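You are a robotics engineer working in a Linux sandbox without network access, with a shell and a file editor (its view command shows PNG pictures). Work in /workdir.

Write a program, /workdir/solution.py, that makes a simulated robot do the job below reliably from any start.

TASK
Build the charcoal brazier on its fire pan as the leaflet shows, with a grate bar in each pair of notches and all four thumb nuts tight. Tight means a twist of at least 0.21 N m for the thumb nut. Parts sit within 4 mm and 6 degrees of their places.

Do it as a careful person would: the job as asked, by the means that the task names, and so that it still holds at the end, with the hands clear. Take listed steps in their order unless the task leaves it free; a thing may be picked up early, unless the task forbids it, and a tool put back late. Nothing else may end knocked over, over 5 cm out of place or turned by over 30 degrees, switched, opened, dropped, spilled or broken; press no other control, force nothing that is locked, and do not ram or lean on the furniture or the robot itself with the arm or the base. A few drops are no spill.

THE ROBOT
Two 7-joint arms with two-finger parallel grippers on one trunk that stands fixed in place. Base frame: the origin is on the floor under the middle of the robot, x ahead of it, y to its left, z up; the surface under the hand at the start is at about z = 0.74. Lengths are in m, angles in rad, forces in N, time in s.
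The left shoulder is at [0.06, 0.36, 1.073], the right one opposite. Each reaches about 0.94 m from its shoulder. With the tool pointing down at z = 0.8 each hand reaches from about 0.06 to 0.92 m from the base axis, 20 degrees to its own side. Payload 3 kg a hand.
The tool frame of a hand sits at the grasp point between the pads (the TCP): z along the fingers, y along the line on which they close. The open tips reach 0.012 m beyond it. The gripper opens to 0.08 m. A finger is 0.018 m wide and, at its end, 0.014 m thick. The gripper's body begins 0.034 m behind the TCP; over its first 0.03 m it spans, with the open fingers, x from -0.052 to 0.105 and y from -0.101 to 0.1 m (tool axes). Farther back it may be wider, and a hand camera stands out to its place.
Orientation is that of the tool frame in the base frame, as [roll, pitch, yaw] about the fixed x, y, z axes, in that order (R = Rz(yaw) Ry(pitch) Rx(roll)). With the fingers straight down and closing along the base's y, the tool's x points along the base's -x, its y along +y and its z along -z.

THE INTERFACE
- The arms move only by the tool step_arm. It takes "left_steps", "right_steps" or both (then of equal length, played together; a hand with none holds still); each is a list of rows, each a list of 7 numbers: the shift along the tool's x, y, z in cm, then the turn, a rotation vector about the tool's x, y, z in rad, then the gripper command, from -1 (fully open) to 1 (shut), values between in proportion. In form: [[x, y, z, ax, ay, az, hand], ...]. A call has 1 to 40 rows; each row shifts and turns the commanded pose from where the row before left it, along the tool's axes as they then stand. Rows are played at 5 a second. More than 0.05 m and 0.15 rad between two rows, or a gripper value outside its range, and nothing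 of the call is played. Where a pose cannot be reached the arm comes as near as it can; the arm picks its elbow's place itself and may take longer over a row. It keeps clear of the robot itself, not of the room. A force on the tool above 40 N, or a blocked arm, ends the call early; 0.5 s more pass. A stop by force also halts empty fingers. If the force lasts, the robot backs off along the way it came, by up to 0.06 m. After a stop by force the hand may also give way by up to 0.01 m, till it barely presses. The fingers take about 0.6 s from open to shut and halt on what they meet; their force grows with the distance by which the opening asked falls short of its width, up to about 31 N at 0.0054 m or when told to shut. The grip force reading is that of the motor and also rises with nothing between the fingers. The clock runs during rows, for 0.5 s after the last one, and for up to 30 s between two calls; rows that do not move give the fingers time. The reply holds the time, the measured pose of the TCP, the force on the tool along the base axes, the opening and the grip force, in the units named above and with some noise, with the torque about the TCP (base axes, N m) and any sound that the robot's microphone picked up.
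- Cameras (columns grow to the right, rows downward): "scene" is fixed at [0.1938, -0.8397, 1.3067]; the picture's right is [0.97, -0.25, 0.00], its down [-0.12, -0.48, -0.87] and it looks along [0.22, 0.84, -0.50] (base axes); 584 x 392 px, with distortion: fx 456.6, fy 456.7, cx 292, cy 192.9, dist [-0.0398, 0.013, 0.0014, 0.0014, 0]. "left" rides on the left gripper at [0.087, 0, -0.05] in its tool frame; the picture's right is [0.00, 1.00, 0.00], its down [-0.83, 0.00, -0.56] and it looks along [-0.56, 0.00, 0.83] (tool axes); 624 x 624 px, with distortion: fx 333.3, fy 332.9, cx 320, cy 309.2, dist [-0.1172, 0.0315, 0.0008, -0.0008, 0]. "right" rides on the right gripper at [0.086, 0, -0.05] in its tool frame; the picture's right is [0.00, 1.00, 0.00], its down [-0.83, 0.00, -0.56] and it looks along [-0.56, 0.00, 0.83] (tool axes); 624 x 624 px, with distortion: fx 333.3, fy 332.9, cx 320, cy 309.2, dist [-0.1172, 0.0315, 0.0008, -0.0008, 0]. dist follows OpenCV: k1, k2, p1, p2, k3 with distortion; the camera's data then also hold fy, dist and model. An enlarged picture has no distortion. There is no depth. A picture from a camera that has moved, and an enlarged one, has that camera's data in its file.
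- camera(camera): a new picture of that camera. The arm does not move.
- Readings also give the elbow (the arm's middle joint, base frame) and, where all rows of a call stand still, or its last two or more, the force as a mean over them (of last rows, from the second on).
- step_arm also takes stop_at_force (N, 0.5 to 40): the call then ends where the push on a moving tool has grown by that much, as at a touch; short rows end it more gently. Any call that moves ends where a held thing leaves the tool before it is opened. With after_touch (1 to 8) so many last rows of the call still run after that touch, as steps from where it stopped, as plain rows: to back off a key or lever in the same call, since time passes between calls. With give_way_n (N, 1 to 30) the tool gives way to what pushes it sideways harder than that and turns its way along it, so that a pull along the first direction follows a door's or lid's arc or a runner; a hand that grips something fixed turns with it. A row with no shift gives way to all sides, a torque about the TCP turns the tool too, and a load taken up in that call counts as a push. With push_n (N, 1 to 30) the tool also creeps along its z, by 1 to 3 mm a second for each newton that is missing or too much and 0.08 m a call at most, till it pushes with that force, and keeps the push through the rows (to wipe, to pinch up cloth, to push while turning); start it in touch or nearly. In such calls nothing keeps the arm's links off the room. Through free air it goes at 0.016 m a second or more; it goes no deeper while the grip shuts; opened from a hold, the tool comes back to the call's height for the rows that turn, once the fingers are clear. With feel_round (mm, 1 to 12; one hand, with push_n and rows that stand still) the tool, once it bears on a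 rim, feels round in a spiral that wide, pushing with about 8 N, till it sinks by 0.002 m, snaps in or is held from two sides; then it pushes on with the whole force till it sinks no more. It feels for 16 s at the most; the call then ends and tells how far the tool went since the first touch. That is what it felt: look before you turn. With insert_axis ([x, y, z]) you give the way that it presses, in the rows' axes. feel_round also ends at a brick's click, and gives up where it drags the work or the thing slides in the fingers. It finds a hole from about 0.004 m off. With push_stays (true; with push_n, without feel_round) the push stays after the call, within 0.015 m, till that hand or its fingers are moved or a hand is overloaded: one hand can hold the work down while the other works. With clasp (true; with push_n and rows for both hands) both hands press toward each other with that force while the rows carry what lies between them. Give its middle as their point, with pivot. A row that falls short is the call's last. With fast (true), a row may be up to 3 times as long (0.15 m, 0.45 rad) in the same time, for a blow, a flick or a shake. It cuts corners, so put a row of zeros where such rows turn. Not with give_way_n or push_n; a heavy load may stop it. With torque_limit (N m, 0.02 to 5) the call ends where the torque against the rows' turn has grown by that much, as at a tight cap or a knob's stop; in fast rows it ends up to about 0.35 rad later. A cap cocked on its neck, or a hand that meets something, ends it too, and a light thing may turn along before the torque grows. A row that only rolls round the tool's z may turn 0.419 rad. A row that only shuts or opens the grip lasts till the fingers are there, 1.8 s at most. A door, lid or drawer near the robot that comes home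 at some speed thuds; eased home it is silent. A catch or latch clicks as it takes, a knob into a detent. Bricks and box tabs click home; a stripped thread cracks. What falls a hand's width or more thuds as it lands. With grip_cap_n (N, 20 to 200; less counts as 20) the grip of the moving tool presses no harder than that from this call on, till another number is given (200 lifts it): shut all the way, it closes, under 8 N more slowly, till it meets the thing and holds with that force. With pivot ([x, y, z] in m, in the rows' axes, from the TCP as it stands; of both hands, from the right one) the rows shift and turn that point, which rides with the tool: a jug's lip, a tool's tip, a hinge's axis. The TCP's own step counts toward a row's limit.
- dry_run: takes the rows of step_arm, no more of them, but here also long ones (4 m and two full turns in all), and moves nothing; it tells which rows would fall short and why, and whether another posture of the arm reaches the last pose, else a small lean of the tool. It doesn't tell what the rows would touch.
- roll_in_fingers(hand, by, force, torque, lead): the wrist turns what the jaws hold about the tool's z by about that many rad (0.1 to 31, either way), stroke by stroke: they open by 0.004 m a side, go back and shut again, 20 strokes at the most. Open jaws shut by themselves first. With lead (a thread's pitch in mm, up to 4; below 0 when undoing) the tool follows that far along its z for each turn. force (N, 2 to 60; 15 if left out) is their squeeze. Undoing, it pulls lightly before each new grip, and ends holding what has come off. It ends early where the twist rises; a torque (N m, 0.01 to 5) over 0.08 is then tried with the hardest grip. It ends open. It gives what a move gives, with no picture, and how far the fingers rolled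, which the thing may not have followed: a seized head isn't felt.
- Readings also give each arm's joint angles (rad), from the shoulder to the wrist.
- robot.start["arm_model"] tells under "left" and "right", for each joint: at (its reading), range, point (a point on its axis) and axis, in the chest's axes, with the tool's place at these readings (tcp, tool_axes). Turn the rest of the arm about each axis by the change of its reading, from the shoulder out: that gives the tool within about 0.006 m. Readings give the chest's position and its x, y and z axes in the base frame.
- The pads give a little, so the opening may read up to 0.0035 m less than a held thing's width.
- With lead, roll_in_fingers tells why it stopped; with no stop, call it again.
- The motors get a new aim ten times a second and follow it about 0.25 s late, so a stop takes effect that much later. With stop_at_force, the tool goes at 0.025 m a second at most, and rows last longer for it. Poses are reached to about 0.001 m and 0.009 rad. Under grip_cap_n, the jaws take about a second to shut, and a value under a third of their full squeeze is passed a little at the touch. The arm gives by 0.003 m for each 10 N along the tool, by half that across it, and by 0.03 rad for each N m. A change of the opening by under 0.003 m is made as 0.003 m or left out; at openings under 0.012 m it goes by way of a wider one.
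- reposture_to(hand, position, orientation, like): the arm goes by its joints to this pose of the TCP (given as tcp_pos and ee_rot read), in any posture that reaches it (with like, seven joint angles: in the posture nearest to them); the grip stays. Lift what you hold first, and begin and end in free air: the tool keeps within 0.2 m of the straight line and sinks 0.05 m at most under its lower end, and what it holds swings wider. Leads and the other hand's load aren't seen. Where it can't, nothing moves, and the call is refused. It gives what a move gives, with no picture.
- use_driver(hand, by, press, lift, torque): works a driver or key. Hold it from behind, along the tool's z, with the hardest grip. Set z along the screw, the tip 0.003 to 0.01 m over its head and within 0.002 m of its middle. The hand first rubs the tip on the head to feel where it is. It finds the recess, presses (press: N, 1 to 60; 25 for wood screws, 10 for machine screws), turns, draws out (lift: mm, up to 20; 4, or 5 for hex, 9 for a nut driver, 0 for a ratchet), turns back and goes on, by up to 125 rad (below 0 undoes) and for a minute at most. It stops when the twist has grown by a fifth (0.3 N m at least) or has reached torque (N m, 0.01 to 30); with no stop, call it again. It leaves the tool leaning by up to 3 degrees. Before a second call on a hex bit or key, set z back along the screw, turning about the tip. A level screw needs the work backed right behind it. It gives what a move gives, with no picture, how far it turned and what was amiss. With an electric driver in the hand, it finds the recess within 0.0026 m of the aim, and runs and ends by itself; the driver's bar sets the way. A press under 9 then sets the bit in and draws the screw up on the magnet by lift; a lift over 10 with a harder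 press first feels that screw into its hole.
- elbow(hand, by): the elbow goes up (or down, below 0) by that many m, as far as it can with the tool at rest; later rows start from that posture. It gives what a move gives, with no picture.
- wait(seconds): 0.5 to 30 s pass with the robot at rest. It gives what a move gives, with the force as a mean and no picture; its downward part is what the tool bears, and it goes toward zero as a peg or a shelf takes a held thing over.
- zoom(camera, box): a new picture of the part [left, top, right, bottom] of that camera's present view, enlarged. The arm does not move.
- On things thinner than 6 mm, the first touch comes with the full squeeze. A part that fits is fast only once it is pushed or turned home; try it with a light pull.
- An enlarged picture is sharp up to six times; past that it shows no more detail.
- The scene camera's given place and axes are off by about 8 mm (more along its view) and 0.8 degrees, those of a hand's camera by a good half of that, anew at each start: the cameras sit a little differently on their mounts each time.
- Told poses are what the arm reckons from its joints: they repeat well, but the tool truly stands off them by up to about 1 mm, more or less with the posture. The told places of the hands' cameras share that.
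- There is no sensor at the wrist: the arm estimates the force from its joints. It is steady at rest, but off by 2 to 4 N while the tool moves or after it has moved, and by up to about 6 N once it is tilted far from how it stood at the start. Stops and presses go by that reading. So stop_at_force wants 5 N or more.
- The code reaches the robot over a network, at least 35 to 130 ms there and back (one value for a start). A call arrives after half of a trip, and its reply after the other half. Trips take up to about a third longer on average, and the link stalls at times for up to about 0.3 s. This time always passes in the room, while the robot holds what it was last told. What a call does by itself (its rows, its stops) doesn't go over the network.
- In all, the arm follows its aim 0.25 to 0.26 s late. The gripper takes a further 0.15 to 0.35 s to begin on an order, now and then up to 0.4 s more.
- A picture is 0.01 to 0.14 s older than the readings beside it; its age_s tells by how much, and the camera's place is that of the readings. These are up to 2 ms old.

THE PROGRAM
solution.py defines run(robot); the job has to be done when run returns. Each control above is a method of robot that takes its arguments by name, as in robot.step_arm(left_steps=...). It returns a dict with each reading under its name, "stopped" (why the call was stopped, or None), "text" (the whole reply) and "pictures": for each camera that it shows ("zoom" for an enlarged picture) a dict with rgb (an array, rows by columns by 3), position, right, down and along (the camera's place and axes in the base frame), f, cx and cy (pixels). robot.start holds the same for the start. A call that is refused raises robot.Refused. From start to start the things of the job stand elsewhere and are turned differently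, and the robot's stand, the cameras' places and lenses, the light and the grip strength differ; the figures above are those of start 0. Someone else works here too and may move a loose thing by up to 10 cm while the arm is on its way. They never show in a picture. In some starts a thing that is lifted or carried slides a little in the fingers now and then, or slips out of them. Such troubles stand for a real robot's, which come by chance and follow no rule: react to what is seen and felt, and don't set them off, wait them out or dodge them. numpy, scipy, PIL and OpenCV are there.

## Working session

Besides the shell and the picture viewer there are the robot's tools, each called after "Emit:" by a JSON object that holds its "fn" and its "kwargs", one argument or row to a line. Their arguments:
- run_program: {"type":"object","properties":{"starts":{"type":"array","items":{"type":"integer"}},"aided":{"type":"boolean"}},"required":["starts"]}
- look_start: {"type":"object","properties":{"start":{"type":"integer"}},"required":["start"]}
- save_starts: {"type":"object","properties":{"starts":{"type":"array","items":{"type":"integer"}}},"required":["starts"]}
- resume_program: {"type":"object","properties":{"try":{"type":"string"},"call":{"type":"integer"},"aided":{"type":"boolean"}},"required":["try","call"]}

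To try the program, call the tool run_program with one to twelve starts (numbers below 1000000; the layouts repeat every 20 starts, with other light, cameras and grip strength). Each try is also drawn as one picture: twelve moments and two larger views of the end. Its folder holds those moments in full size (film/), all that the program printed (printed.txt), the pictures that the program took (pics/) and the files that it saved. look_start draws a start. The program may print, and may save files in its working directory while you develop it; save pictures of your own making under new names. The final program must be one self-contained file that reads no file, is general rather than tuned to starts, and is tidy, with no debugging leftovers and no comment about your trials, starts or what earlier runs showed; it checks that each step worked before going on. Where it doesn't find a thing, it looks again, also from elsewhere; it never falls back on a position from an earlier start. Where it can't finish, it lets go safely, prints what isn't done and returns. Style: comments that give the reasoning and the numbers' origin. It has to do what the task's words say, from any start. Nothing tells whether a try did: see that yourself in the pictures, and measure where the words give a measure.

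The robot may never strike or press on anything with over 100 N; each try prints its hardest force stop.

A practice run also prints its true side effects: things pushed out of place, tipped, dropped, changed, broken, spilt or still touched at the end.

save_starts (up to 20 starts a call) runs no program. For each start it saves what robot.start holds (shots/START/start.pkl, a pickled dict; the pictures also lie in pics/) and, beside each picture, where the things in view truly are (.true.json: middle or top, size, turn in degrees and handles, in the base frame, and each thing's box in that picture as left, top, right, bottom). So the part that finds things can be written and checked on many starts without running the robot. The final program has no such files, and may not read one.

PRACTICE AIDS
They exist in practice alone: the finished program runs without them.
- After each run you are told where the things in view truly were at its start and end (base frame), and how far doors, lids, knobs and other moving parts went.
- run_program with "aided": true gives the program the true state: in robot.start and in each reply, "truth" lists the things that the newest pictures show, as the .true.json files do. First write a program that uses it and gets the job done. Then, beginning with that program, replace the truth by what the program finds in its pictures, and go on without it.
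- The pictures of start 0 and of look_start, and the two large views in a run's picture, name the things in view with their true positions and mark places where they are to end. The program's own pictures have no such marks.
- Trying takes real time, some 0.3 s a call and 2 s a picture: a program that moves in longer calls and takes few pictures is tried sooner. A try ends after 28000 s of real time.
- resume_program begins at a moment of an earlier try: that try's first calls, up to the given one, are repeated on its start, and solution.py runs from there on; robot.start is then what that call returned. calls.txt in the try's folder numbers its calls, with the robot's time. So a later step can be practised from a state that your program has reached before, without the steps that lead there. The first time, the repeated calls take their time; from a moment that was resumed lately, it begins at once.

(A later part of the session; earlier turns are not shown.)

```bash
cd /workdir; cat src/a_base.py src/c_arm.py
```

```text
"""Build the charcoal brazier on its fire pan, in the order of the leaflet.

The hand cameras are first calibrated on the pan's four studs. Each part is then found by
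matching its edges, gripped where the hand has room, measured in the fingers, lowered into
its place under a force limit, and looked at again before the next one is fetched.

Lengths are in m, angles in rad. A pose is a 4 x 4 matrix. A part's frame lies in its middle,
x along it and z up. The hand's frame is the tool's, turned over so that z points to the wrist.
"""
import copy
import itertools

import cv2
import numpy as np
from scipy.optimize import least_squares
from scipy.spatial.transform import Rotation

MM = 0.001
TABLE_Z = 0.74


class Trouble(Exception):
    """A step did not work out; the text says how."""


# ---------------------------------------------------------------- geometry

def pose(x=0.0, y=0.0, z=0.0, yaw=0.0, tilt=0.0, lean=0.0):
    """Turned by yaw about z, then by tilt about the new y, then by lean about the new x."""
    T = np.eye(4)
    T[:3, :3] = Rotation.from_euler("ZYX", [yaw, tilt, lean]).as_matrix()
    T[:3, 3] = x, y, z
    return T


def angles(T):
    return Rotation.from_matrix(T[:3, :3]).as_euler("ZYX")


def yaw_of(T):
    return np.arctan2(T[1, 0], T[0, 0])


def wrap(angle, period=2 * np.pi):
    return (angle + period / 2) % period - period / 2


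def inv(T):
    return np.linalg.inv(T)


def apply(T, points):
    return np.asarray(points) @ T[:3, :3].T + T[:3, 3]


def shift(T, offset):
    """The pose moved along the base axes."""
    return pose(*offset) @ T


def nudge(step):
    """The pose (or stack of poses) for [shift, rotation vector]."""
    step = np.asarray(step, float)
    T = np.zeros(step.shape[:-1] + (4, 4))
    T[..., :3, :3] = Rotation.from_rotvec(step[..., 3:]).as_matrix()
    T[..., :3, 3], T[..., 3, 3] = step[..., :3], 1
    return T


def apart(A, B):
    """Distance and angle between two poses."""
    return np.linalg.norm(A[:3, 3] - B[:3, 3]), Rotation.from_matrix(A[:3, :3].T @ B[:3, :3]).magnitude()


def box(x, y, z):
    """Lower and upper corner, from ranges in mm; one number stands for plus and minus it."""
    return np.array([(-r, r) if np.isscalar(r) else sorted(r) for r in (x, y, z)], float).T * MM


def box_distance(points, bounds):
    """Signed distance of points from a box."""
    out = np.maximum(bounds[0] - points, points - bounds[1])
    return np.linalg.norm(np.maximum(out, 0), axis=-1) + np.minimum(out.max(axis=-1), 0)


def box_hides(points, eye, bounds):
    """Which points the box hides from the eye. It is shrunk so as to spare its own surface."""
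    ray = eye - points
    ray = np.where(np.abs(ray) < 1e-9, 1e-9, ray)
    a, b = (bounds[0] + 0.2 * MM - points) / ray, (bounds[1] - 0.2 * MM - points) / ray
    return np.maximum(np.minimum(a, b).max(axis=-1), 0) < np.minimum(np.maximum(a, b).min(axis=-1), 1)


def box_skin(bounds, gap=6 * MM):
    """Points all over the surface of a box."""
    axes = [np.linspace(lo, hi, int((hi - lo) / gap) + 2) for lo, hi in bounds.T]
    grid = np.stack(np.meshgrid(*axes), -1).reshape(-1, 3)
    return grid[box_distance(grid, bounds) > -1e-9]


# ---------------------------------------------------------------- the parts' shapes

def line(corners, gap, closed=True):
    """Samples [point, tangent] along a polyline given in mm."""
    corners = np.array(corners, float)
    rows = []
    for a, b in zip(corners, np.roll(corners, -1, 0) if closed else corners[1:]):
        length = np.linalg.norm(b - a)
        count = max(1, round(length / gap))
        rows += [np.r_[(a + (b - a) * (i + 0.5) / count) * MM, (b - a) / length] for i in range(count)]
    return np.array(rows)


def ring(radius, z, count, x=0.0):
    """Samples [point, tangent] round a level circle given in mm."""
    t = np.linspace(0, 2 * np.pi, count, endpoint=False)
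    return np.c_[(x + radius * np.cos(t)) * MM, radius * np.sin(t) * MM, np.full(count, z * MM),
                 -np.sin(t), np.cos(t), np.zeros(count)]


def oblong(x0, x1, y, z, gap):
    return line([(x0, -y, z), (x1, -y, z), (x1, y, z), (x0, y, z)], gap)


def box_edges(x0, x1, y, z, gap):
    uprights = [line([(u, v, -z), (u, v, z)], gap, False) for u in (x0, x1) for v in (-y, y)]
    return np.vstack([oblong(x0, x1, y, z, gap), oblong(x0, x1, y, -z, gap)] + uprights)


class Shape:
    """What is known of a kind of thing: its sharp edges, its bulk as boxes, and the turn about
    z after which it looks the same. A round thing has a drum (radius and height of its foot,
    then of its top, in mm), whose outline depends on where it is seen from. The tint (log of red
    and of blue over green) is given where edges alone could be taken for a shadow's. seen is the
    score that a close look has to reach. A long part has the edges of its end at -x listed apart.
    For a part that lies another way up, kind is its upright shape."""

    def __init__(self, name, edges, boxes, period, drum=None, tint=None, seen=0.45, end=None):
        self.name, self.edges, self.boxes = name, np.vstack(edges), boxes
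        self.period, self.drum, self.tint, self.seen = period, drum, tint, seen
        self.kind, self.end = self, end and np.vstack(end)
        self.half = np.abs(boxes).max(axis=(0, 1))
        self.skin = np.vstack([box_skin(b) for b in boxes])
        if drum:
            self.skin = self.skin[np.hypot(*self.skin[:, :2].T) < 1.15 * drum[0] * MM]

    def with_edges(self, edges):
        other = copy.copy(self)
        other.edges = edges
        return other

    def seen_from(self, eye):
        """The edge samples that the thing does not itself hide from an eye in its own frame."""
        if self.drum:
            radius, bottom, top_radius, top = self.drum
            side = np.array([-eye[1], eye[0]]) / np.hypot(*eye[:2])
            foot = ring(radius, bottom, 32)
            flanks = [line([(*u * radius, bottom), (*u * top_radius, top)], 2.5, False) for u in (side, -side)]
            return np.vstack([self.edges, foot[foot[:, :2] @ eye[:2] > (radius * MM) ** 2]] + flanks)
        hidden = np.any([box_hides(self.edges[:, :3], eye, b) for b in self.boxes], axis=0)
        return self.edges[~hidden]


def moved(edges, T):
    return np.c_[apply(T, edges[:, :3]), edges[:, 3:] @ T[:3, :3].T]


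def post_shape():
    """26 mm square, 90 mm tall, bore 9 mm. Each face has a groove 6 mm deep and 3.7 mm wide,
    which flares to 7 mm at both ends."""
    face = [line([(13, -13, 45), (13, -3.5, 45), (7, -3.5, 45), (7, 3.5, 45), (13, 3.5, 45), (13, 13, 45)], 2, False),
            line([(13, -13, 45), (13, -13, -45), (13, -1.85, -45), (13, -1.85, 41)], 6, False),
            line([(13, 13, -45), (13, 1.85, -45), (13, 1.85, 41)], 6, False)]
    faces = [moved(np.vstack(face), pose(yaw=i * np.pi / 2)) for i in range(4)]
    return Shape("post", faces + [ring(4.5, 45, 16)], [box(13, 13, 45)], np.pi / 2)


def plate_shape(name, half, notches=(), vents=()):
    """2.5 mm sheet, 86 mm tall, corners cut by 3 mm. Notches are 11 mm wide and 10.5 mm deep and
    flare by 2 mm; vents are 8 mm wide."""
    top = [(-half, 40), (3 - half, 43)]
    for x in notches:
        top += [(x - 7.5, 43), (x - 5.5, 40), (x - 5.5, 32.5), (x + 5.5, 32.5), (x + 5.5, 40), (x + 7.5, 43)]
    top += [(half - 3, 43), (half, 40)]
    outline = top + [(half, -40), (half - 3, -43), (3 - half, -43), (-half, -40)]
    edges = [line([(x, y, z) for x, z in outline], 4) for y in (-1.25, 1.25)]
    edges += [line([(x, -1.25, z), (x, 1.25, z)], 0.8, False) for x, z in top]
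    edges += [line([(x + u, y, -17), (x + u, y, 17)], 11, False) for x in vents for u in (-4, 4) for y in (-1.25, 1.25)]
    ends = [3 - half] + [x + u for x in notches for u in (-7.5, 7.5)] + [half - 3]
    teeth = [box(span, 1.25, (32, 43)) for span in zip(ends[::2], ends[1::2])]
    end = [line([(8 - half, y, 43), (3 - half, y, 43), (-half, y, 40)], 0.7, False) for y in (-1.25, 1.25)]
    end += [line([(-half, -1.25, 40), (-half, 1.25, 40)], 0.2, False)]
    # Crosswise samples beyond the end count against any place where the long edges go on.
    end += [line([(-half - x, y - 0.1, 40), (-half - x, y + 0.1, 40)], 1, False) for x in range(2, 7) for y in (-1.25, 1.25)]
    return Shape(name, edges, [box(half, 1.25, (-43, 32.5))] + teeth, np.pi, seen=0.27, end=end)


# All sizes were measured in pictures of the parts, rectified with a calibrated camera.
NOTCHES = (-60, -20, 20, 60)
POST = post_shape()
WIND = plate_shape("vented wind plate", 107, vents=range(-72, 73, 24))
SIDE = plate_shape("notched side plate", 87, notches=NOTCHES)
BAR = Shape("grate bar", [box_edges(-118, 118, 5, 5, 6), box_edges(-124, -118, 8, 8, 3), box_edges(118, 124, 8, 8, 3)],
            [box(118, 5, 5), box((-124, -118), 8, 8), box((118, 124), 8, 8)], np.pi, tint=(0, 0),
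            end=[oblong(-124, -118, 8, 8, 1)])
RAIL = Shape("top rail", [box_edges(-108, 108, 13, 4, 5), ring(4.7, 4, 16, -95), ring(4.7, 4, 16, 95)],
             [box(108, 13, 4)], np.pi, tint=(-0.5, -0.27), end=[ring(4.7, 4, 40, -95)])
# A nut's knurled head is a cone, which hides the collar that it stands on.
NUT = Shape("thumb nut", [ring(12.9, 7, 40), ring(4.3, 7, 24)], [box(14, 14, 7)], 0, drum=(13.8, -2.3, 12.9, 7))
UPTURNED = Shape("upturned nut", [ring(13, 3.2, 40), ring(8, 7, 28), ring(5.2, 7, 16)], NUT.boxes, 0, drum=(12.9, -7, 13, 3.2))
# A stud's frame lies in its tip: a flat of 6 mm, chamfered to 8 mm, then the bright thread.
STUD = Shape("stud", [ring(3, 0, 40), ring(4, -1, 16)], [box(4, 4, (-114, 0))], 0, drum=(4, -14, 4, -1))
# The pan's frame lies on the table under its middle, y along its longer side.
PAN = Shape("fire pan", [oblong(-114, 114, 134, 31, 6)], [box(114, 134, (0, 24))]
            + [box((s * 110, s * 114), 134, (0, 31)) for s in (-1, 1)]
            + [box(114, (s * 130, s * 134), (0, 31)) for s in (-1, 1)], np.pi)
STUD_XY = np.array([(-95, -115), (-95, 115), (95, -115), (95, 115)]) * MM
STUD_TOP = 138 * MM
PAN_FLOOR = 24 * MM
# The rack's frame lies on the table too; its four slots are 4 mm wide, 45 mm apart and end 8 mm above it.
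SLOTS = [(shape, pose(0, y * MM, 51 * MM)) for shape, y in ((SIDE, -67.5), (SIDE, -22.5), (WIND, 22.5), (WIND, 67.5))]
RACK = Shape("rack", [oblong(-70, 70, 85.5, 22, 6)] + [moved(oblong(-70, 70, 2, 22, 6), pose(0, T[1, 3])) for _, T in SLOTS],
             [box(70, 85.5, (0, 22))], np.pi)
# The leaflet is an A3 card that stands on its long edge, 55 degrees steep.
LEAFLET = Shape("leaflet", [oblong(-148.5, 148.5, 210, 0, 12)], [box(148.5, 210, (-2, 0))], 2 * np.pi)
LEAFLET_STANCE = pose(tilt=np.radians(-55)) @ pose(0.1485)


def group(name, members, period):
    """One shape made of several, each given with its pose."""
    boxes = [np.sort(apply(T, bounds), axis=0) for shape, T in members for bounds in shape.boxes]
    return Shape(name, [moved(shape.edges, T) for shape, T in members], boxes, period)


TOPPLED = pose(tilt=np.pi / 2)
FALLEN = group("fallen post", [(POST, TOPPLED)], np.pi)
FALLEN.kind, UPTURNED.kind = POST, NUT


class Thing:
    """A shape at a pose in the base frame."""

    def __init__(self, shape, T):
        self.shape, self.T = shape, T

    @property
    def at(self):
        return self.T[:3, 3]

    def hides(self, points, eye):
        back = inv(self.T)
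        points, eye = apply(back, points), apply(back, eye)
        return np.any([box_hides(points, eye, b) for b in self.shape.boxes], axis=0)

    def distance(self, points):
        points = apply(inv(self.T), points)
        return np.min([box_distance(points, b) for b in self.shape.boxes], axis=0)

    def touches(self, other, margin):
        return self.distance(apply(other.T, other.shape.skin)).min() < margin


# The places of the parts in the pan's frame, in the leaflet's order. A bar lies 10.5 mm deep in its
# notches, a rail on the 90 mm posts, a nut on the 8 mm rail.
PLACES = [Thing(shape, pose(x, y, PAN_FLOOR + z * MM, yaw)) for shape, spots, z, yaw in (
    (POST, STUD_XY[[3, 1, 2, 0]], 45, 0),
    (WIND, [(95 * MM, 0), (-95 * MM, 0)], 43, np.pi / 2),
    (SIDE, [(0, 115 * MM), (0, -115 * MM)], 43, 0),
    (BAR, [(x * MM, 0) for x in NOTCHES[::-1]], 80.5, np.pi / 2),
    (RAIL, [(0, -115 * MM), (0, 115 * MM)], 94, 0),
    (NUT, STUD_XY[[1, 3, 2, 0]], 105, 0)) for x, y in spots]


def turns(shape):
    """The turns about z after which a part looks the same; for a round one, a choice of them."""
    return [pose(yaw=yaw) for yaw in np.arange(0, 2 * np.pi - 1e-6, shape.period or np.pi / 8)]


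def studs_of(pan):
    return [Thing(STUD, pan.T @ pose(x, y, STUD_TOP)) for x, y in STUD_XY]


def hand_boxes(opening):
    """The hand in its own frame, after the robot's description: the fingers (which thicken
    toward their roots), the body, a box on its back, the camera and the wrist."""
    inner = opening / MM / 2
    fingers = [box(width, (s * inner, s * (inner + thick)), z) for s in (-1, 1)
               for width, thick, z in ((9, 14, (-12, 8)), (10, 21, (8, 20)), (11, 27, (20, 34)))]
    return fingers + [box(31, 102, (34, 135)), box((31, 52), 20, (34, 75)), box((-106, -31), 16, (39, 105)),
                      box(52, 52, (85, 260))]


# ---------------------------------------------------------------- moving

OVER = np.diag([-1.0, 1.0, -1.0])  # from the tool's axes to the hand's and back
OPEN = 0.08
LOW = TABLE_Z + 0.15  # nothing but the leaflet stands taller than this
CRUISE = 1.1  # at this height the hand and what it holds pass over everything, the leaflet included
CAMERA = pose(-0.087, 0, 0.05)  # the camera's place on the hand
WRIST = pose(z=0.21)  # and that of the wrist's middle


class Arm:
    """One arm. Its poses are the hand's true ones, as far as the calibration tells them."""

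    def __init__(self, robot, side):
        self.robot, self.side = robot, side
        self.sign = 1 if side == "left" else -1
        self.model = robot.start["arm_model"][side]
        self.chest = np.array(robot.start["chest position"])
        self.shoulder = self.chest + self.model["point"][0]
        self.home = pose(0.5, self.sign * 0.25, CRUISE)
        self.errors = np.zeros(14)
        self.held = None  # the thing in the fingers, with its pose in the hand's frame
        self.gripped = 0.0  # the opening when it was taken
        self.read(robot.start)
        self.asked = min(self.opening, OPEN)

    def read(self, reply):
        self.told = np.eye(4)
        self.told[:3, :3] = Rotation.from_euler("xyz", reply[self.side + "_ee_rot"]).as_matrix() @ OVER
        self.told[:3, 3] = reply[self.side + "_tcp_pos"]
        self.joints = np.array(reply[self.side + "_joint angles"])
        self.opening = reply[self.side + "_width"]
        self.force = np.array(reply[self.side + "_contact_force"])
        self.torque = np.array(reply[self.side + "_ft_torque"])
        return reply

    def joint_axes(self):
        """For each joint, the [shift, turn] in the base frame that one radian of it gives the hand;
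        last, that of the whole arm standing higher."""
        T, twists = pose(*self.chest), []
        for axis, point, turn in zip(self.model["axis"], self.model["point"], self.joints - self.model["at"]):
            direction = T[:3, :3] @ axis
            twists.append(np.r_[np.cross(apply(T, point), direction), direction])
            T = T @ pose(*point) @ nudge(np.r_[0, 0, 0, np.array(axis) * turn]) @ inv(pose(*point))
        return np.array(twists + [[0, 0, 1, 0, 0, 0]])

    @property
    def T(self):
        return nudge(self.errors[6:] @ self.joint_axes()) @ self.told

    def levelled(self, T):
        """The pose to ask for so that the fingers truly stand at T's height. The joints tell that to 1 mm;
        the calibration is worse at it, since it cannot tell a low hand from a low camera."""
        return shift(T, [0, 0, self.T[2, 3] - self.told[2, 3]])

    def wrist_roll(self, T):
        """The last joint's angle from the middle of its range, roughly, for a hand that points down."""
        bearing = np.arctan2(*(T[:3, 3] - self.shoulder)[1::-1])
        return wrap(self.sign * (yaw_of(T) - bearing) - np.mean(self.model["range"][6]))

    def radius(self, T):
        """How far out from the shoulder the wrist stands."""
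        return np.linalg.norm((T @ WRIST)[:2, 3] - self.shoulder[:2])

    def folded(self, T):
        """Whether the elbow is at the end of its range, so that the arm has to twist sideways to get there."""
        return self.radius(T) < 0.295

    def crowds(self, T):
        """Whether the wrist could brush the other arm's shoulder, which the dry run does not always tell.
        Their housings stand out by some 0.11 m each."""
        return np.linalg.norm((T @ WRIST)[:2, 3] - self.shoulder[:2] * [1, -1]) < 0.24

    def wrist_room(self, T, points):
        """The room of the wrist's housing, which stands out 0.15 m toward the elbow and 0.13 m to a side.
        It clears the brazier by itself while the hand points straight down."""
        toward = apply(inv(T), self.shoulder)
        return room([box((-50, 150), 130, (150, 270))], T @ pose(yaw=np.arctan2(toward[1], toward[0])), points)

    def strain(self, T):
        """0 for the most comfortable pose, 1 at the ends of the wrist's roll and of the arm's reach."""
        return np.linalg.norm([self.wrist_roll(T) / 2.7, (self.radius(T) - 0.535) / 0.28, 2 * self.crowds(T)], 4)

    def between(self, A, B, stride, swing=0.14):
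        """Poses from A to B, A left out. The yaw goes the way round that the wrist allows. Downward the
        usual stride is cut to 10 mm: a blow from above then ends at some 80 N, although a stop comes 0.25 s late."""
        turn = angles(B) - angles(A)
        ends = np.array([self.wrist_roll(A), self.wrist_roll(B)])
        # Near the ends of its range only the joint itself tells at which of them the wrist now stands.
        now = self.joints[6] - np.mean(self.model["range"][6])
        unturned = np.abs(wrap(np.array([yaw_of(A), yaw_of(B)]) - yaw_of(self.told))) < 0.05
        rolled = self.sign * np.diff(np.where(unturned, now + wrap(ends - now), ends))[0]
        turn[0] = rolled + wrap(turn[0] - rolled)
        way = B[:3, 3] - A[:3, 3]
        count = int(max(np.linalg.norm(way) / stride, -way[2] / max(0.01, stride / 4), np.abs(turn).sum() / swing)) + 1
        return [pose(*(A[:3, 3] + way * k), *(angles(A) + turn * k)) for k in np.arange(1, count + 1) / count]

    def rows(self, targets, stride, swing=0.14, start=None):
        poses = [self.T if start is None else start]
        for target in targets:
            poses += self.between(poses[-1], target, stride, swing)
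        steps = [inv(A) @ B for A, B in zip(poses, poses[1:])]
        return [[*(OVER @ S[:3, 3] * 100), *(OVER @ Rotation.from_matrix(S[:3, :3]).as_rotvec()), self.command()]
                for S in steps]

    def command(self):
        return 1 - 2 * self.asked / OPEN

    def play(self, rows, exact=True, **options):
        """Play rows; returns why they were stopped, or None. Unless exact, they may fall short."""
        for first in range(0, len(rows), 40):
            chunk = [[float(value) for value in row] for row in rows[first:first + 40]]
            reply = self.read(self.robot.step_arm(**{self.side + "_steps": chunk}, **options))
            if self.held and self.opening < self.gripped / 2:
                name, self.held = self.held.shape.name, None
                raise Trouble(f"the {name} slipped out of the fingers")
            if reply["stopped"]:
                return reply["stopped"].split(";")[0]
            if exact and "out of reach" in reply["text"]:
                raise Trouble(f"the {self.side} arm could not reach where it was sent")
        return None

    def still(self, count):
        return [[0, 0, 0, 0, 0, 0, self.command()]] * count

    def move(self, *targets, stride=0.04, start=None, **options):
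        # The row at rest lets the arm catch up, so that a picture taken next fits the readings.
        stopped = self.play(self.rows(targets, stride, start=start) + self.still(1), **options)
        if stopped:
            raise Trouble(f"the {self.side} arm was stopped: {stopped}")

    def rise(self, by, stride=0.04):
        """Go straight up or, close to the arm's foot, as nearly so as it can."""
        if by > 0:
            self.move(shift(self.T, [0, 0, by]), stride=stride, exact=False)

    def approach(self, target, heights):
        """Come down over a target in stages. The joints' friction leaves the hand some 0.5 mm off
        after each, now this way and now that, so only the mean of these errors is corrected.
        Returns the pose from which the next rows are to be reckoned."""
        start = self.T
        for count, height in enumerate(heights, 2):
            stage = shift(target, [0, 0, height])
            stopped = self.play(self.rows([stage], 5 * MM, start=start) + self.still(1), stop_at_force=10)
            # Within the last 3 mm, that is a fingertip on the table and does no harm.
            if stopped and self.T[2, 3] > stage[2, 3] + 3 * MM:
                raise Trouble(f"the {self.side} hand met something on its way down")
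            error = inv(stage) @ self.T
            start = stage @ nudge(np.r_[error[:3, 3], Rotation.from_matrix(error[:3, :3]).as_rotvec()] / (count - 1))
        return start

    def reaches(self, *targets):
        if any(self.crowds(T) for A, B in zip(targets, targets[1:] + targets[-1:]) for T in self.between(A, B, 0.03)):
            return False
        rows = [[float(value) for value in row] for row in self.rows(targets, 0.3, 0.8)]
        try:
            return "every row is in reach" in self.robot.dry_run(**{self.side + "_steps": rows})["text"]
        except self.robot.Refused:  # the way is too long to be tried
            return False

    def swing(self, T, joints):
        """Rise above everything and go on by the joints to a pose, in the posture nearest to the given one."""
        self.rise(CRUISE - 0.01 - self.T[2, 3])
        turned = Rotation.from_matrix(T[:3, :3] @ OVER).as_euler("xyz").tolist()
        reply = self.read(self.robot.reposture_to(hand=self.side, position=T[:3, 3].tolist(), orientation=turned, like=joints))
        if reply["stopped"]:
            raise Trouble(f"the {self.side} arm was stopped as it swung round")

    def unwind(self):
        """Go home, with the elbow on top and the rolling joints near the middle of their ranges."""
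        self.swing(self.home, [0.25, 0, 0, 2.1, 0, 1.0, 0.25])

    def park(self):
        """Turn the arm outward from the upper arm on, so that shoulder and elbow are out of the other arm's way."""
        self.swing(pose(0.37, self.sign * 0.78, CRUISE, self.sign * 0.95), [0, -0.16, -0.89, 2.11, -0.14, 1.14, 0.12])

    def grip(self, opening):
        self.asked = opening
        return self.play(self.still(3))

    def roll(self, by, torque):
        """Turn a nut down its thread, stroke by stroke, till it takes that torque; ends open."""
        reply = self.read(self.robot.roll_in_fingers(hand=self.side, by=float(by), force=30, torque=torque, lead=PITCH / MM))
        self.asked = self.opening
        return reply

    def look(self):
        return View(self.robot.camera(camera=self.side)["pictures"][self.side], self)

    def zoom(self, view, points, margin):
        """An enlarged picture of some points and a margin round them, from a view just taken."""
        points = np.reshape(points, (-1, 3))
        size = view.rgb.shape[0]
        uv = view.project(points).clip(0, size)
        # Past six times there is no more detail.
        half = np.clip(np.ptp(uv, axis=0).max() / 2 + margin * view.scale(points).max(), size / 12, size / 2)
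        middle = ((uv.min(0) + uv.max(0)) / 2).clip(half, size - half)
        frame = [int(value) for value in (*(middle - half), *(middle + half))]
        return View(self.robot.zoom(camera=self.side, box=frame)["pictures"]["zoom"], self)


def viewpoint(target, distance, yaw=0.0, tilt=0.0, lean=0.0, up=0.2):
    """The hand's pose that has the target at a distance before the camera, a little above the
    picture's middle, where the fingers do not hide it. The camera looks 0.6 rad off the tool's z."""
    turned = pose(0, 0, 0, yaw, tilt, lean)
    sight = turned[:3, :3] @ [np.sin(0.6 - up), 0, -np.cos(0.6 - up)]
    return shift(turned, np.asarray(target) - distance * sight) @ inv(CAMERA)


def calibrate(arm, pan, sightings):
    """Solve for the errors of the arm's camera and joints, and for the pan's place, such that
    the stud tips fall on the pixels where they were seen. Returns each sighting's misfit."""
    spread = np.r_[np.full(3, 6 * MM), np.full(3, 0.01), np.full(7, 0.002), MM, 0.05, 0.05, 0.2]
    start = pan.T

    def misfit(x):
        x = x * spread
        pan.T = pose(*(start[:2, 3] + x[14:16]), TABLE_Z, yaw_of(start) + x[16])
        tips = [stud.at for stud in studs_of(pan)]
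        rows = []
        for view, index, pixel in sightings:
            view.correct(x[:14])
            rows.append((view.project(tips[index]) - pixel) / view.scale(tips[index]))
        return np.array(rows)

    def cost(x):
        # A sighting is good to about 0.15 mm; one that is far off is a false match and counts little.
        rows = misfit(x) / (0.15 * MM)
        size = np.linalg.norm(rows, axis=1, keepdims=True) + 1e-9
        return np.r_[(rows / size * np.sqrt(2 * soft ** 2 * (np.hypot(1, size / soft) - 1))).ravel(), x]

    x = np.r_[arm.errors, 0, 0, 0] / spread
    for soft in (10, 1):
        x = least_squares(cost, x, max_nfev=25).x
    arm.errors = (x * spread)[:14]
    return np.linalg.norm(misfit(x), axis=1)


def place_pan(pan, sightings):
    """The pan's pose from sightings of its studs, and how many of them agree with it. The height
    is given some play, since the told place of the camera is off by up to 1 mm."""
    def posed(x, rise=0.0):
        return pose(*(pan.at[:2] + x[:2]), TABLE_Z + rise, yaw_of(pan.T) + x[2] / 0.15)

    def misfit(x):
        tips = [stud.at for stud in studs_of(Thing(PAN, posed(x, x[3])))]
        rows = [(view.project(tips[i]) - pixel) / view.scale(tips[i]) for view, i, pixel in sightings]
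        return np.r_[np.ravel(rows), 0.2 * x[3]]

    result = least_squares(misfit, np.zeros(4), loss="soft_l1", f_scale=0.2 * MM, x_scale=MM)
    return posed(result.x), np.sum(np.linalg.norm(result.fun[:-1].reshape(-1, 2), axis=1) < 0.7 * MM)
```

```bash
cd /workdir; cat src/d_find.py src/e_bench.py src/y_run.py; sed -n 1,200p src/f_build.py
```

```text
# ---------------------------------------------------------------- finding things

BENCH = (0.15, -0.68), (0.92, 0.75)  # the part of the table that the arms can work on
SEEN = 0.5  # true parts score 0.6 to 0.9, chance matches up to 0.4
FAINT = 0.35  # the same limit for large outlines, which chance matches far worse


def tint_error(views, thing):
    """How far the colour along a thing's middle line is from its kind's."""
    points = apply(thing.T, np.linspace(-0.8, 0.8, 30)[:, None] * [thing.shape.half[0], 0, 0])
    colours = [sample(view.rgb, view.project(points)[None])[0][view.shows(points)] for view in views]
    colours = np.log(np.vstack(colours) + 5.0)
    if len(colours) == 0:
        return 0.0
    return np.linalg.norm(np.median(colours[:, [0, 2]] - colours[:, [1]], axis=0) - thing.shape.tint)


def search(views, shape, stance, screens):
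    """The likeliest places, with their scores, of a thing that rests as stance says (its pose
    at x = y = yaw = 0). Its top outline proposes places, a fit of all its edges judges them."""
    edges = moved(shape.edges, stance)
    level = edges[np.abs(edges[:, 5]) < 0.1]
    top = np.median(level[level[:, 2] > level[:, 2].max() - 3.5 * MM, 2])
    outline = level[np.abs(level[:, 2] - top) < MM]
    half = np.abs(outline[:, :2]).max(axis=0)
    pixel = 1.5 * MM if half.max() < 0.06 else 2 * MM
    turn = 1.3 * pixel / half.max()
    yaws = np.arange(0, shape.period, turn) if shape.period else [0]
    found = []
    # There are four of a kind at the most; three times as many proposals allow for chance matches.
    for x, y, yaw in Plan(views, top, *BENCH, pixel).matches(outline, yaws, 13, np.maximum(half / 2, 4 * MM)):
        place = pose(x, y, 0, yaw)
        freedom = [max(2 * MM, half[0] / 15), 2 * MM, 0, 0, 0, turn if shape.period else 0]
        T, mark = fit(views, shape, place @ stance, freedom, screens, about=place, step=1.5 * MM)
        thing = Thing(shape, T)
        if shape.tint is not None:
            # Sun and sky shift a tint by up to 0.15; a shadow on the yellow table is 0.3 off grey.
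            mark -= max(0, tint_error(views, thing) - 0.15)
        if not any(screen.touches(thing, -3 * MM) for screen in screens):
            found.append((mark, thing))
    kept = []
    for mark, thing in sorted(found, key=lambda pair: -pair[0]):
        if not any(thing.touches(other, 2 * MM) for _, other in kept):
            kept.append((mark, thing))
    return kept


def fit_held(views, shape, T, slide):
    """Fit a part in the fingers, given its expected pose in the hand's frame. The fingers centre it
    across to within the calibration's 1.5 mm; along them it may have slid or pivoted by slide."""
    hand = views[0].hand
    T = hand @ T
    if shape.end is None:
        T, _ = fit(views, shape, T, [slide, 1.5 * MM, slide, 0, 0, 0], about=hand, step=0.6 * MM)
        if slide > 3 * MM:
            T, _ = fit(views, shape, T, [slide, 0, slide, 0, slide / 0.04, 0], about=hand, step=0.6 * MM)
        freedom = [MM / 4, MM / 4, MM / 4, 0.005, 0.005, 0.005 if shape.period else 0]
        T, mark = fit(views, shape, T, freedom, about=hand, step=0.5 * MM)
        return inv(hand) @ T, mark
    # The long edges of the top tell all but the place along them. The end under the camera tells
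    # that, and is fitted by itself so as not to be outvoted.
    lengthwise = shape.edges[np.abs(shape.edges[:, 3]) > 0.999]
    ridge = shape.with_edges(lengthwise[np.isclose(lengthwise[:, 2], np.median(lengthwise[lengthwise[:, 2] > 0, 2]))])
    T, _ = fit(views, ridge, T, [0, 1.5 * MM, slide, 0, 0, 0.01], about=hand, step=0.4 * MM)
    T, side_mark = fit(views, ridge, T, [0, MM / 4, slide, 0, slide / 0.05, 0.003], about=hand, step=0.3 * MM)
    T, end_mark = fit(views, shape.with_edges(shape.end), T, [slide + 2 * MM, 0, 0, 0, 0, 0], step=0.3 * MM)
    return inv(hand) @ T, min(side_mark, end_mark)


# A part rests on the table or, if it was dropped, maybe on the pan or the rack, on the walls and the grate, or on a rail.
LEVELS = np.array([0, 23, 108.5, 122]) * MM


def cloud(things):
    return np.vstack([np.zeros((0, 3))] + [apply(thing.T, thing.shape.skin) for thing in things])


def room(boxes, T, points):
    """The least distance between boxes at a pose and a cloud of points, up to 40 mm."""
    points = apply(inv(T), points)
    near = points[box_distance(points, np.array([np.min(boxes, axis=(0, 1)), np.max(boxes, axis=(0, 1))])) < 0.04]
    return min(box_distance(near, bounds).min(initial=0.04) for bounds in boxes)


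class Bench:
    """What is known to stand where."""

    def __init__(self):
        self.pan = self.leaflet = self.rack = None
        self.loose = []
        self.built = []  # with their poses in the pan's frame
        self.slots = list(SLOTS)  # those whose plate is not built in yet
        self.misses = []  # each reach that was in vain: the arm, the hand's pose and where the part was thought to be
        self.ground = np.zeros((0, 2))  # two corners of the stretch of table on which things were seen to stand

    def brazier(self, finished=False):
        parts = PLACES if finished else self.built
        return [self.pan] + studs_of(self.pan) + [Thing(part.shape, self.pan.T @ part.T) for part in parts]

    def fixtures(self, finished=False):
        return (self.brazier(finished) if self.pan else []) + list(filter(None, (self.leaflet, self.rack)))

    def things(self, but=None, finished=False):
        return self.fixtures(finished) + [thing for thing in self.loose if thing is not but]

    def obstacles(self, part):
        """What could be in the way of a hand at a part: all else that stands higher than its underside."""
        points = cloud(self.things(but=part))
        return points[points[:, 2] > part.at[2] - part.shape.half[2] + 2 * MM]

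    def missing(self, kind):
        """How many parts of a kind are neither built in nor found."""
        return sum(place.shape is kind for place in PLACES) - sum(part.shape.kind is kind for part in self.built + self.loose)

    def misses_at(self, thing):
        return sum(np.linalg.norm(thing.at - at) < 0.02 for _, _, at in self.misses)

    def doubt(self, arm, T):
        """How often an arm has reached in vain with its wrist there; it counts twice if the hand was turned alike.
        What a folded arm reaches depends on the way it came, so one miss speaks against all such poses."""
        hands = [hand for who, hand, _ in self.misses if who is arm]
        gaps = [apart(T @ WRIST, hand @ WRIST) for hand in hands]
        return (sum(1 + (angle < 0.2) for distance, angle in gaps if distance < 0.015)
                + 3 * (arm.folded(T) and any(map(arm.folded, hands))))

    def bears(self, thing):
        """Whether the table is known to reach under the middle half of a thing, so that it cannot fall off."""
        points = apply(thing.T, thing.shape.skin / 2)[:, :2]
        return np.all((points > self.ground[0] - 0.01) & (points < self.ground[1] + 0.01))

    def could_lie(self, thing):
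        """Whether a thing that seems to lie above the table rests on something and is not a built part over again."""
        twins = [part for part in self.brazier() if part.shape is thing.shape.kind]
        return (any(thing.touches(support, 3 * MM) for support in self.fixtures())
                and all(apart(part.T, thing.T)[0] > 0.02 for part in twins))

    def note_built(self, part, origin):
        self.built.append(part)
        if part.shape in (WIND, SIDE):
            emptied = min(self.slots, key=lambda slot: apart(self.rack.T @ slot[1], origin)[0])
            self.slots = [slot for slot in self.slots if slot is not emptied]

    def find_pan(self, views):
        """Find the pan to within some 5 mm; returns whether it was seen. Bare, it shows by its rim. Once parts
        hide that, it is sought together with them near its last place."""
        if self.built:
            whole = group("brazier", [(PAN, np.eye(4))] + [(part.shape, part.T) for part in self.built], np.pi)
            # One wide search would be so coarse as to take one grate bar for the next.
            T, mark = max((fit(views, whole, self.pan.T @ pose(x, y), [0.025, 0.025, 0, 0, 0, 0.25], step=2 * MM)
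                           for x, y in itertools.product(np.arange(-2, 3) * 0.04, repeat=2)), key=lambda match: match[1])
        else:
            plan = Plan(views, TABLE_Z + 31 * MM, (0.15, -0.3), (0.8, 0.5), 3 * MM)
            x, y, yaw = plan.matches(PAN.edges, np.radians(np.arange(-90, 90, 2)), 1, (0.05, 0.05))[0]
            T, mark = fit(views, PAN, pose(x, y, TABLE_Z, yaw), [6 * MM, 6 * MM, 15 * MM, 0, 0, 0.03], step=2 * MM)
        if mark > FAINT:
            self.pan = Thing(PAN, pose(T[0, 3], T[1, 3], TABLE_Z, yaw_of(T)))
        return mark > FAINT

    def find_plates(self, views):
        """The plates that are still in the rack. Full, it shows by their edges; emptier, only faintly and by its
        slots, so then it is sought near its last place, from which it can have been moved by 0.1 m."""
        screens, stack = self.brazier(), group("rack", [(RACK, np.eye(4))] + self.slots, 2 * np.pi)
        racks = [rack for shape in (stack, RACK) for _, rack in search(views, shape, pose(z=TABLE_Z), screens)[:2]]
        if self.rack:
            racks = [self.rack] + [rack for rack in racks if apart(rack.T, self.rack.T)[0] < 0.12]
        T, mark = max((fit(views, stack, rack.T @ turn, [5 * MM, 5 * MM, 0, 0, 0, 0.05], screens, step=1.5 * MM)
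                       for rack in racks for turn in turns(RACK)), key=lambda match: match[1], default=(None, 0))
        if mark < FAINT / (2 if self.rack else 1):
            return []
        self.rack = Thing(RACK, T)
        return [Thing(shape, T @ slot) for shape, slot in self.slots]

    def update(self, views):
        """Find everything but the pan in pictures of the whole table."""
        # The leaflet is read from the robot's side, so it stands somewhere behind the pan.
        foot = pose(self.pan.at[0] + 0.25, self.pan.at[1], TABLE_Z)
        T, mark = fit(views, LEAFLET, foot @ LEAFLET_STANCE, [0.12, 0.22, 0, 0, 0, 0.4], about=foot, step=3 * MM)
        if mark > FAINT:
            self.leaflet = Thing(LEAFLET, T)
        self.loose = self.find_plates(views) if self.slots else []
        # Fallen posts come last, since a bar or a rail with its shadow can pass for one.
        for level, shape in itertools.product(LEVELS, (POST, RAIL, BAR, NUT, UPTURNED, FALLEN)):
            if self.missing(shape.kind):
                found = search(views, shape, pose(z=TABLE_Z + level + shape.half[2]), self.things())
                # A weak match that was reached for in vain was a chance one.
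                found = [thing for mark, thing in found
                         if mark > SEEN + 0.05 * min(self.misses_at(thing), 3) and (level == 0 or self.could_lie(thing))]
                self.loose += found[:self.missing(shape.kind)]
        points = np.vstack([self.ground, cloud(self.loose + [self.pan])[:, :2]])
        self.ground = np.array([points.min(axis=0), points.max(axis=0)])


def run(robot):
    builder = Builder(robot)
    if builder.persist(builder.prepare):
        for place in PLACES:
            if not builder.persist(builder.build_in, place):
                break
    if not builder.persist(builder.withdraw):
        print("Not done: the hand could not be got clear of the table.")
    left = [place.shape.name for place in PLACES[len(builder.bench.built):]]
    if left:
        print("Not done. Still to be built in:", ", ".join(f"{left.count(name)} x {name}" for name in dict.fromkeys(left)))
    else:
        print("The brazier is built and its four nuts are tight.")


# ---------------------------------------------------------------- building

class Handling:
    """How a kind of part is taken and set, in mm: its width between the fingers, the grasp point's
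    place along and above its middle, and how far above its seat it first meets the brazier."""

    def __init__(self, width, along, above, entry):
        self.width, self.entry, self.opening = width * MM, entry * MM, (width + 12) * MM
        self.grasp = pose(along * MM, 0, above * MM)

    def holds(self, opening):
        """The pads give, so on the part the opening reads up to 3.5 mm less than its width."""
        return max(self.width - 4 * MM, MM / 2) < opening < self.width + 2 * MM


# Posts and plates are taken 5 mm under their tops, so that the hand stays above the stud tips;
# flat parts with the fingertips some 3 mm above the table, where they would jam. Long parts are taken
# so far off their middle that one end lies under the camera, which can then tell where they sit in the fingers.
HANDLING = {POST: Handling(26, 0, 40, 114), WIND: Handling(2.5, -18, 38, 90), SIDE: Handling(2.5, 2, 38, 90),
            BAR: Handling(10, -35, 7, 14), RAIL: Handling(26, -14, 10.5, 24), NUT: Handling(27.5, 0, 8, 16),
            FALLEN: Handling(26, 0, 3, 0), UPTURNED: Handling(27.5, 0, 8, 16)}
PLATES = WIND, SIDE
# How far off its middle a part can be carried: from about 0.15 N m on, its weight swings it down in the fingers.
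LEVER = {BAR: 55 * MM, RAIL: 38 * MM, FALLEN: 30 * MM}
# Leaning 42 degrees toward one end of a fallen post, the hand clears the table both now and when the post stands.
LEANING = pose(30 * MM, 0, 5.5 * MM, 0, 0.74)
BESIDE = 1.7 * STUD_XY[3]  # this far from the pan's middle a part hangs some 50 mm outside its rim
THREAD = 9 * MM  # a nut drops onto its stud till it stands this high above the rail
NUT_TOP = TABLE_Z + PLACES[-1].at[2] + NUT.half[2]  # when it is tight
PITCH = 1.25 * MM  # of an M8 thread
TWIST = 0.3  # N m; the task's 0.21 and the 0.09 by which the wrist's reading scatters
TRIES = 12  # for each step


def dip(tilt):
    """How much lower the corner of a fingertip comes when the hand is tilted, with 2 mm of width to spare."""
    return (12 * (np.cos(tilt) - 1) + 11 * abs(np.sin(tilt))) * MM


def rough_grasps(shape):
    """Grasps that will do to move a part about, the surest first. Tilted further, the hand would
    meet the part or the table."""
    spots = np.array([0, 0.5, -0.5, 1, -1]) * LEVER[shape] if shape in LEVER else [0]
    return [turn @ pose(along, 0, HANDLING[shape].grasp[2, 3] + dip(tilt), 0, tilt)
            for along in spots for tilt in (0, 0.3, -0.2, 0.55) for turn in turns(shape)]


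def presses(shape):
    """The ways to set the fingertips on a lying part so as to drag it, the surest first: (opening, the hand's pose on
    the part, the steps that the part can make). Pressed in its middle it slides any way; pressed near one end it
    trails, or swings about the other. Fingertips that stand apart keep it from turning; tilted, they bear on their edges."""
    length, top, step = shape.half[0], shape.boxes[0][1, 2], 15 * MM
    moves = {0: [pose(x, y) for x, y in itertools.product((0, step, -step), repeat=2)]}
    for end in (length, -length) if shape.period else ():
        moves[0.8 * end] = [pose(np.copysign(step, end))] + [pose(-end) @ pose(yaw=side * step / end / 2) @ pose(end)
                                                             for side in (1, -1)]
    slants = ((0, 0), (0.3, 0), (-0.3, 0), (0.55, 0), (-0.45, 0), (0, 0.25), (0, -0.25), (0, 0.45), (0, -0.45))
    for (tilt, lean), spot, quarters in itertools.product(slants, moves, (1, 3, 0, 2)):
        opening = max((length - abs(spot)) / 3 if quarters % 2 and not lean else 0, 4 * MM)
        edge = pose(9 * MM * np.sign(tilt), -16 * MM * np.sign(lean), -12 * MM)
        yield opening, pose(spot, 0, top, quarters * np.pi / 2, tilt, lean) @ inv(edge), moves[spot]


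def cell(T):
    """A pose on the table, rounded to 8 mm and 0.05 rad."""
    return tuple(np.round([T[0, 3] / 0.008, T[1, 3] / 0.008, yaw_of(T) / 0.05]))


def spread(start, steps, free):
    """The paths from a pose by such steps over free poses, the shortest first; up to some 0.3 m of them."""
    paths, seen = [[start]], {cell(start)}
    for path in itertools.islice(paths, 400):
        yield path
        for T in [path[-1] @ step for step in steps]:
            if cell(T) not in seen and free(T):
                paths.append(path + [T])
            seen.add(cell(T))


def misplacement(part, place):
    """Distance and angle of a part from its place."""
    turn = yaw_of(inv(place.T) @ part.T)
    spare = turn - wrap(turn, part.shape.period) if part.shape.period else turn
    return apart(place.T @ pose(yaw=spare), part.T)


def sits_well(part, place):
    """The task allows 4 mm and 6 degrees; the rest is left for the measurement's error."""
    if part is None:
        return False
    distance, angle = misplacement(part, place)
    return distance < 3 * MM and angle < np.radians(4)


class Builder:
    def __init__(self, robot):
        self.robot = robot
        self.arms = [Arm(robot, "left"), Arm(robot, "right")]
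        self.arm = self.arms[1]  # the one at work
        self.bench = Bench()
        self.pan_for = {}  # each arm has its own idea of the pan's place, up to 2 mm from the other's
        self.origin = None  # where the part in hand was taken from
        self.glances = itertools.cycle((0, 0.5, -0.5))  # the hand's yaw, another for each survey

    # ------------------------------------------------------------ getting about

    def use(self, arm):
        """Put an arm to work; the other waits at its side. A working arm's elbow drifts round to
        where it costs reach, so it is set right once the upper arm has rolled by 1 rad."""
        if arm is not self.arm:
            self.arm.park()
        if arm is not self.arm or abs(arm.joints[2]) > 1:
            self.arm = arm
            arm.unwind()
        if arm in self.pan_for:
            self.bench.pan.T = self.pan_for[arm]

    def route(self, *stops):
        """Up, across and down: above all parts, wherever they may stand, and 20 mm clear of the leaflet."""
        arm, obstacles = self.arm, cloud(self.bench.things())
        boxes = hand_boxes(arm.opening)
        if arm.held:
            skin = cloud([arm.held])
            boxes.append(np.array([skin.min(axis=0), skin.max(axis=0)]))
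        corners = np.vstack([list(itertools.product(*bounds.T)) for bounds in boxes])
        depth = -min((corners @ T[2, :3]).min() for T in stops)
        for height in np.r_[np.arange(LOW + depth, CRUISE, 0.02), CRUISE]:
            level = [shift(T, [0, 0, max(0, height - T[2, 3])]) for T in stops]
            if all(room(boxes, T, obstacles) > 0.02 for A, B in zip(level, level[1:]) for T in arm.between(A, B, 0.03)):
                break
        return level + [stops[-1]]

    def detours(self, target):
        """Ways that take the held part round the brazier rather than over it, as poses to go by; the best first."""
        arm, pan = self.arm, self.bench.pan
        start, end = (np.r_[apply(T, arm.held.at)[:2], TABLE_Z] for T in (arm.T, target))

        def cost(way):
            # A stretch over the pan counts tenfold; one in front of it, along the table's edge, fourfold.
            legs = [np.linspace(a, b, 40) for a, b in zip((start, *way), (*way, end))]
            weights = [np.select([pan.distance(leg) < 0.01, leg[:, 0] < pan.at[0] - 0.12], [10, 4], 1).mean() for leg in legs]
            return sum(0.02 + np.linalg.norm(leg[-1] - leg[0]) * weight for leg, weight in zip(legs, weights))

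        corners = apply(pan.T, np.c_[np.sign(STUD_XY) * BESIDE, np.zeros(4)])
        ways = sorted((way for count in range(3) for way in itertools.permutations(corners, count)), key=cost)
        return [[shift(target, corner - end) for corner in way] for way in itertools.takewhile(len, ways[:6])]

    def plan(self, *targets):
        """A way that the arm can go through these poses, if need be by the middle of its reach; None if there is none."""
        arm, stops = self.arm, (self.arm.T, *targets)
        # Bars and nuts are what could fall in between the walls, out of the hand's reach.
        detours = self.detours(targets[0]) if arm.held and arm.held.shape.kind in (BAR, NUT) else []
        for via in detours + [[], [pose(0.5, arm.sign * 0.2, 1.0, -arm.sign * 0.8)]]:
            path = [T for start, target in zip(stops, targets) for T in self.route(start, *via, target)]
            if arm.reaches(*path):
                return path
        return None

    def visit(self, target):
        """Go there if the arm can; returns whether it did."""
        path = self.plan(target)
        if path:
            self.arm.move(*path)
        return bool(path)

    def travel(self, target):
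        """Go there; if there is no way from this posture, by way of the home posture."""
        if not self.visit(target):
            self.arm.unwind()
            if not self.visit(target):
                raise Trouble(f"the {self.arm.side} arm finds no way to where it is needed")

    def can_visit(self, arm, *spots):
        obstacles = cloud(self.bench.things())
        if self.bench.doubt(arm, spots[0]) > 2 or any(arm.wrist_room(T, obstacles) < 5 * MM for T in spots):
            return False
        self.use(arm)
        return bool(self.plan(*spots))

    # ------------------------------------------------------------ looking round

    def find_pan(self):
        for x, y in ((0.45, 0.08), (0.5, -0.05), (0.5, 0.2)):
            if self.visit(viewpoint((x, y, TABLE_Z), 0.48, tilt=0.2)) and self.bench.find_pan([self.arm.look()]):
                self.pan_for = {}
                return
        raise Trouble("the fire pan was not found")

    def sight_stud(self, view, index, reach):
        """An enlarged picture of a stud's tip and the tip's pixel in it, or None."""
        stud = studs_of(self.bench.pan)[index]
        if not view.shows(stud.at):
            return None
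        close = self.arm.zoom(view, stud.at, 0.02)
        T, mark = fit([close], STUD, stud.T, [reach, reach, 0, 0, 0, 0], self.bench.brazier()[5:], step=0.4 * MM)
        return (close, index, close.project(T[:3, 3])) if mark > 0.4 else None

    def calibrate(self):
```

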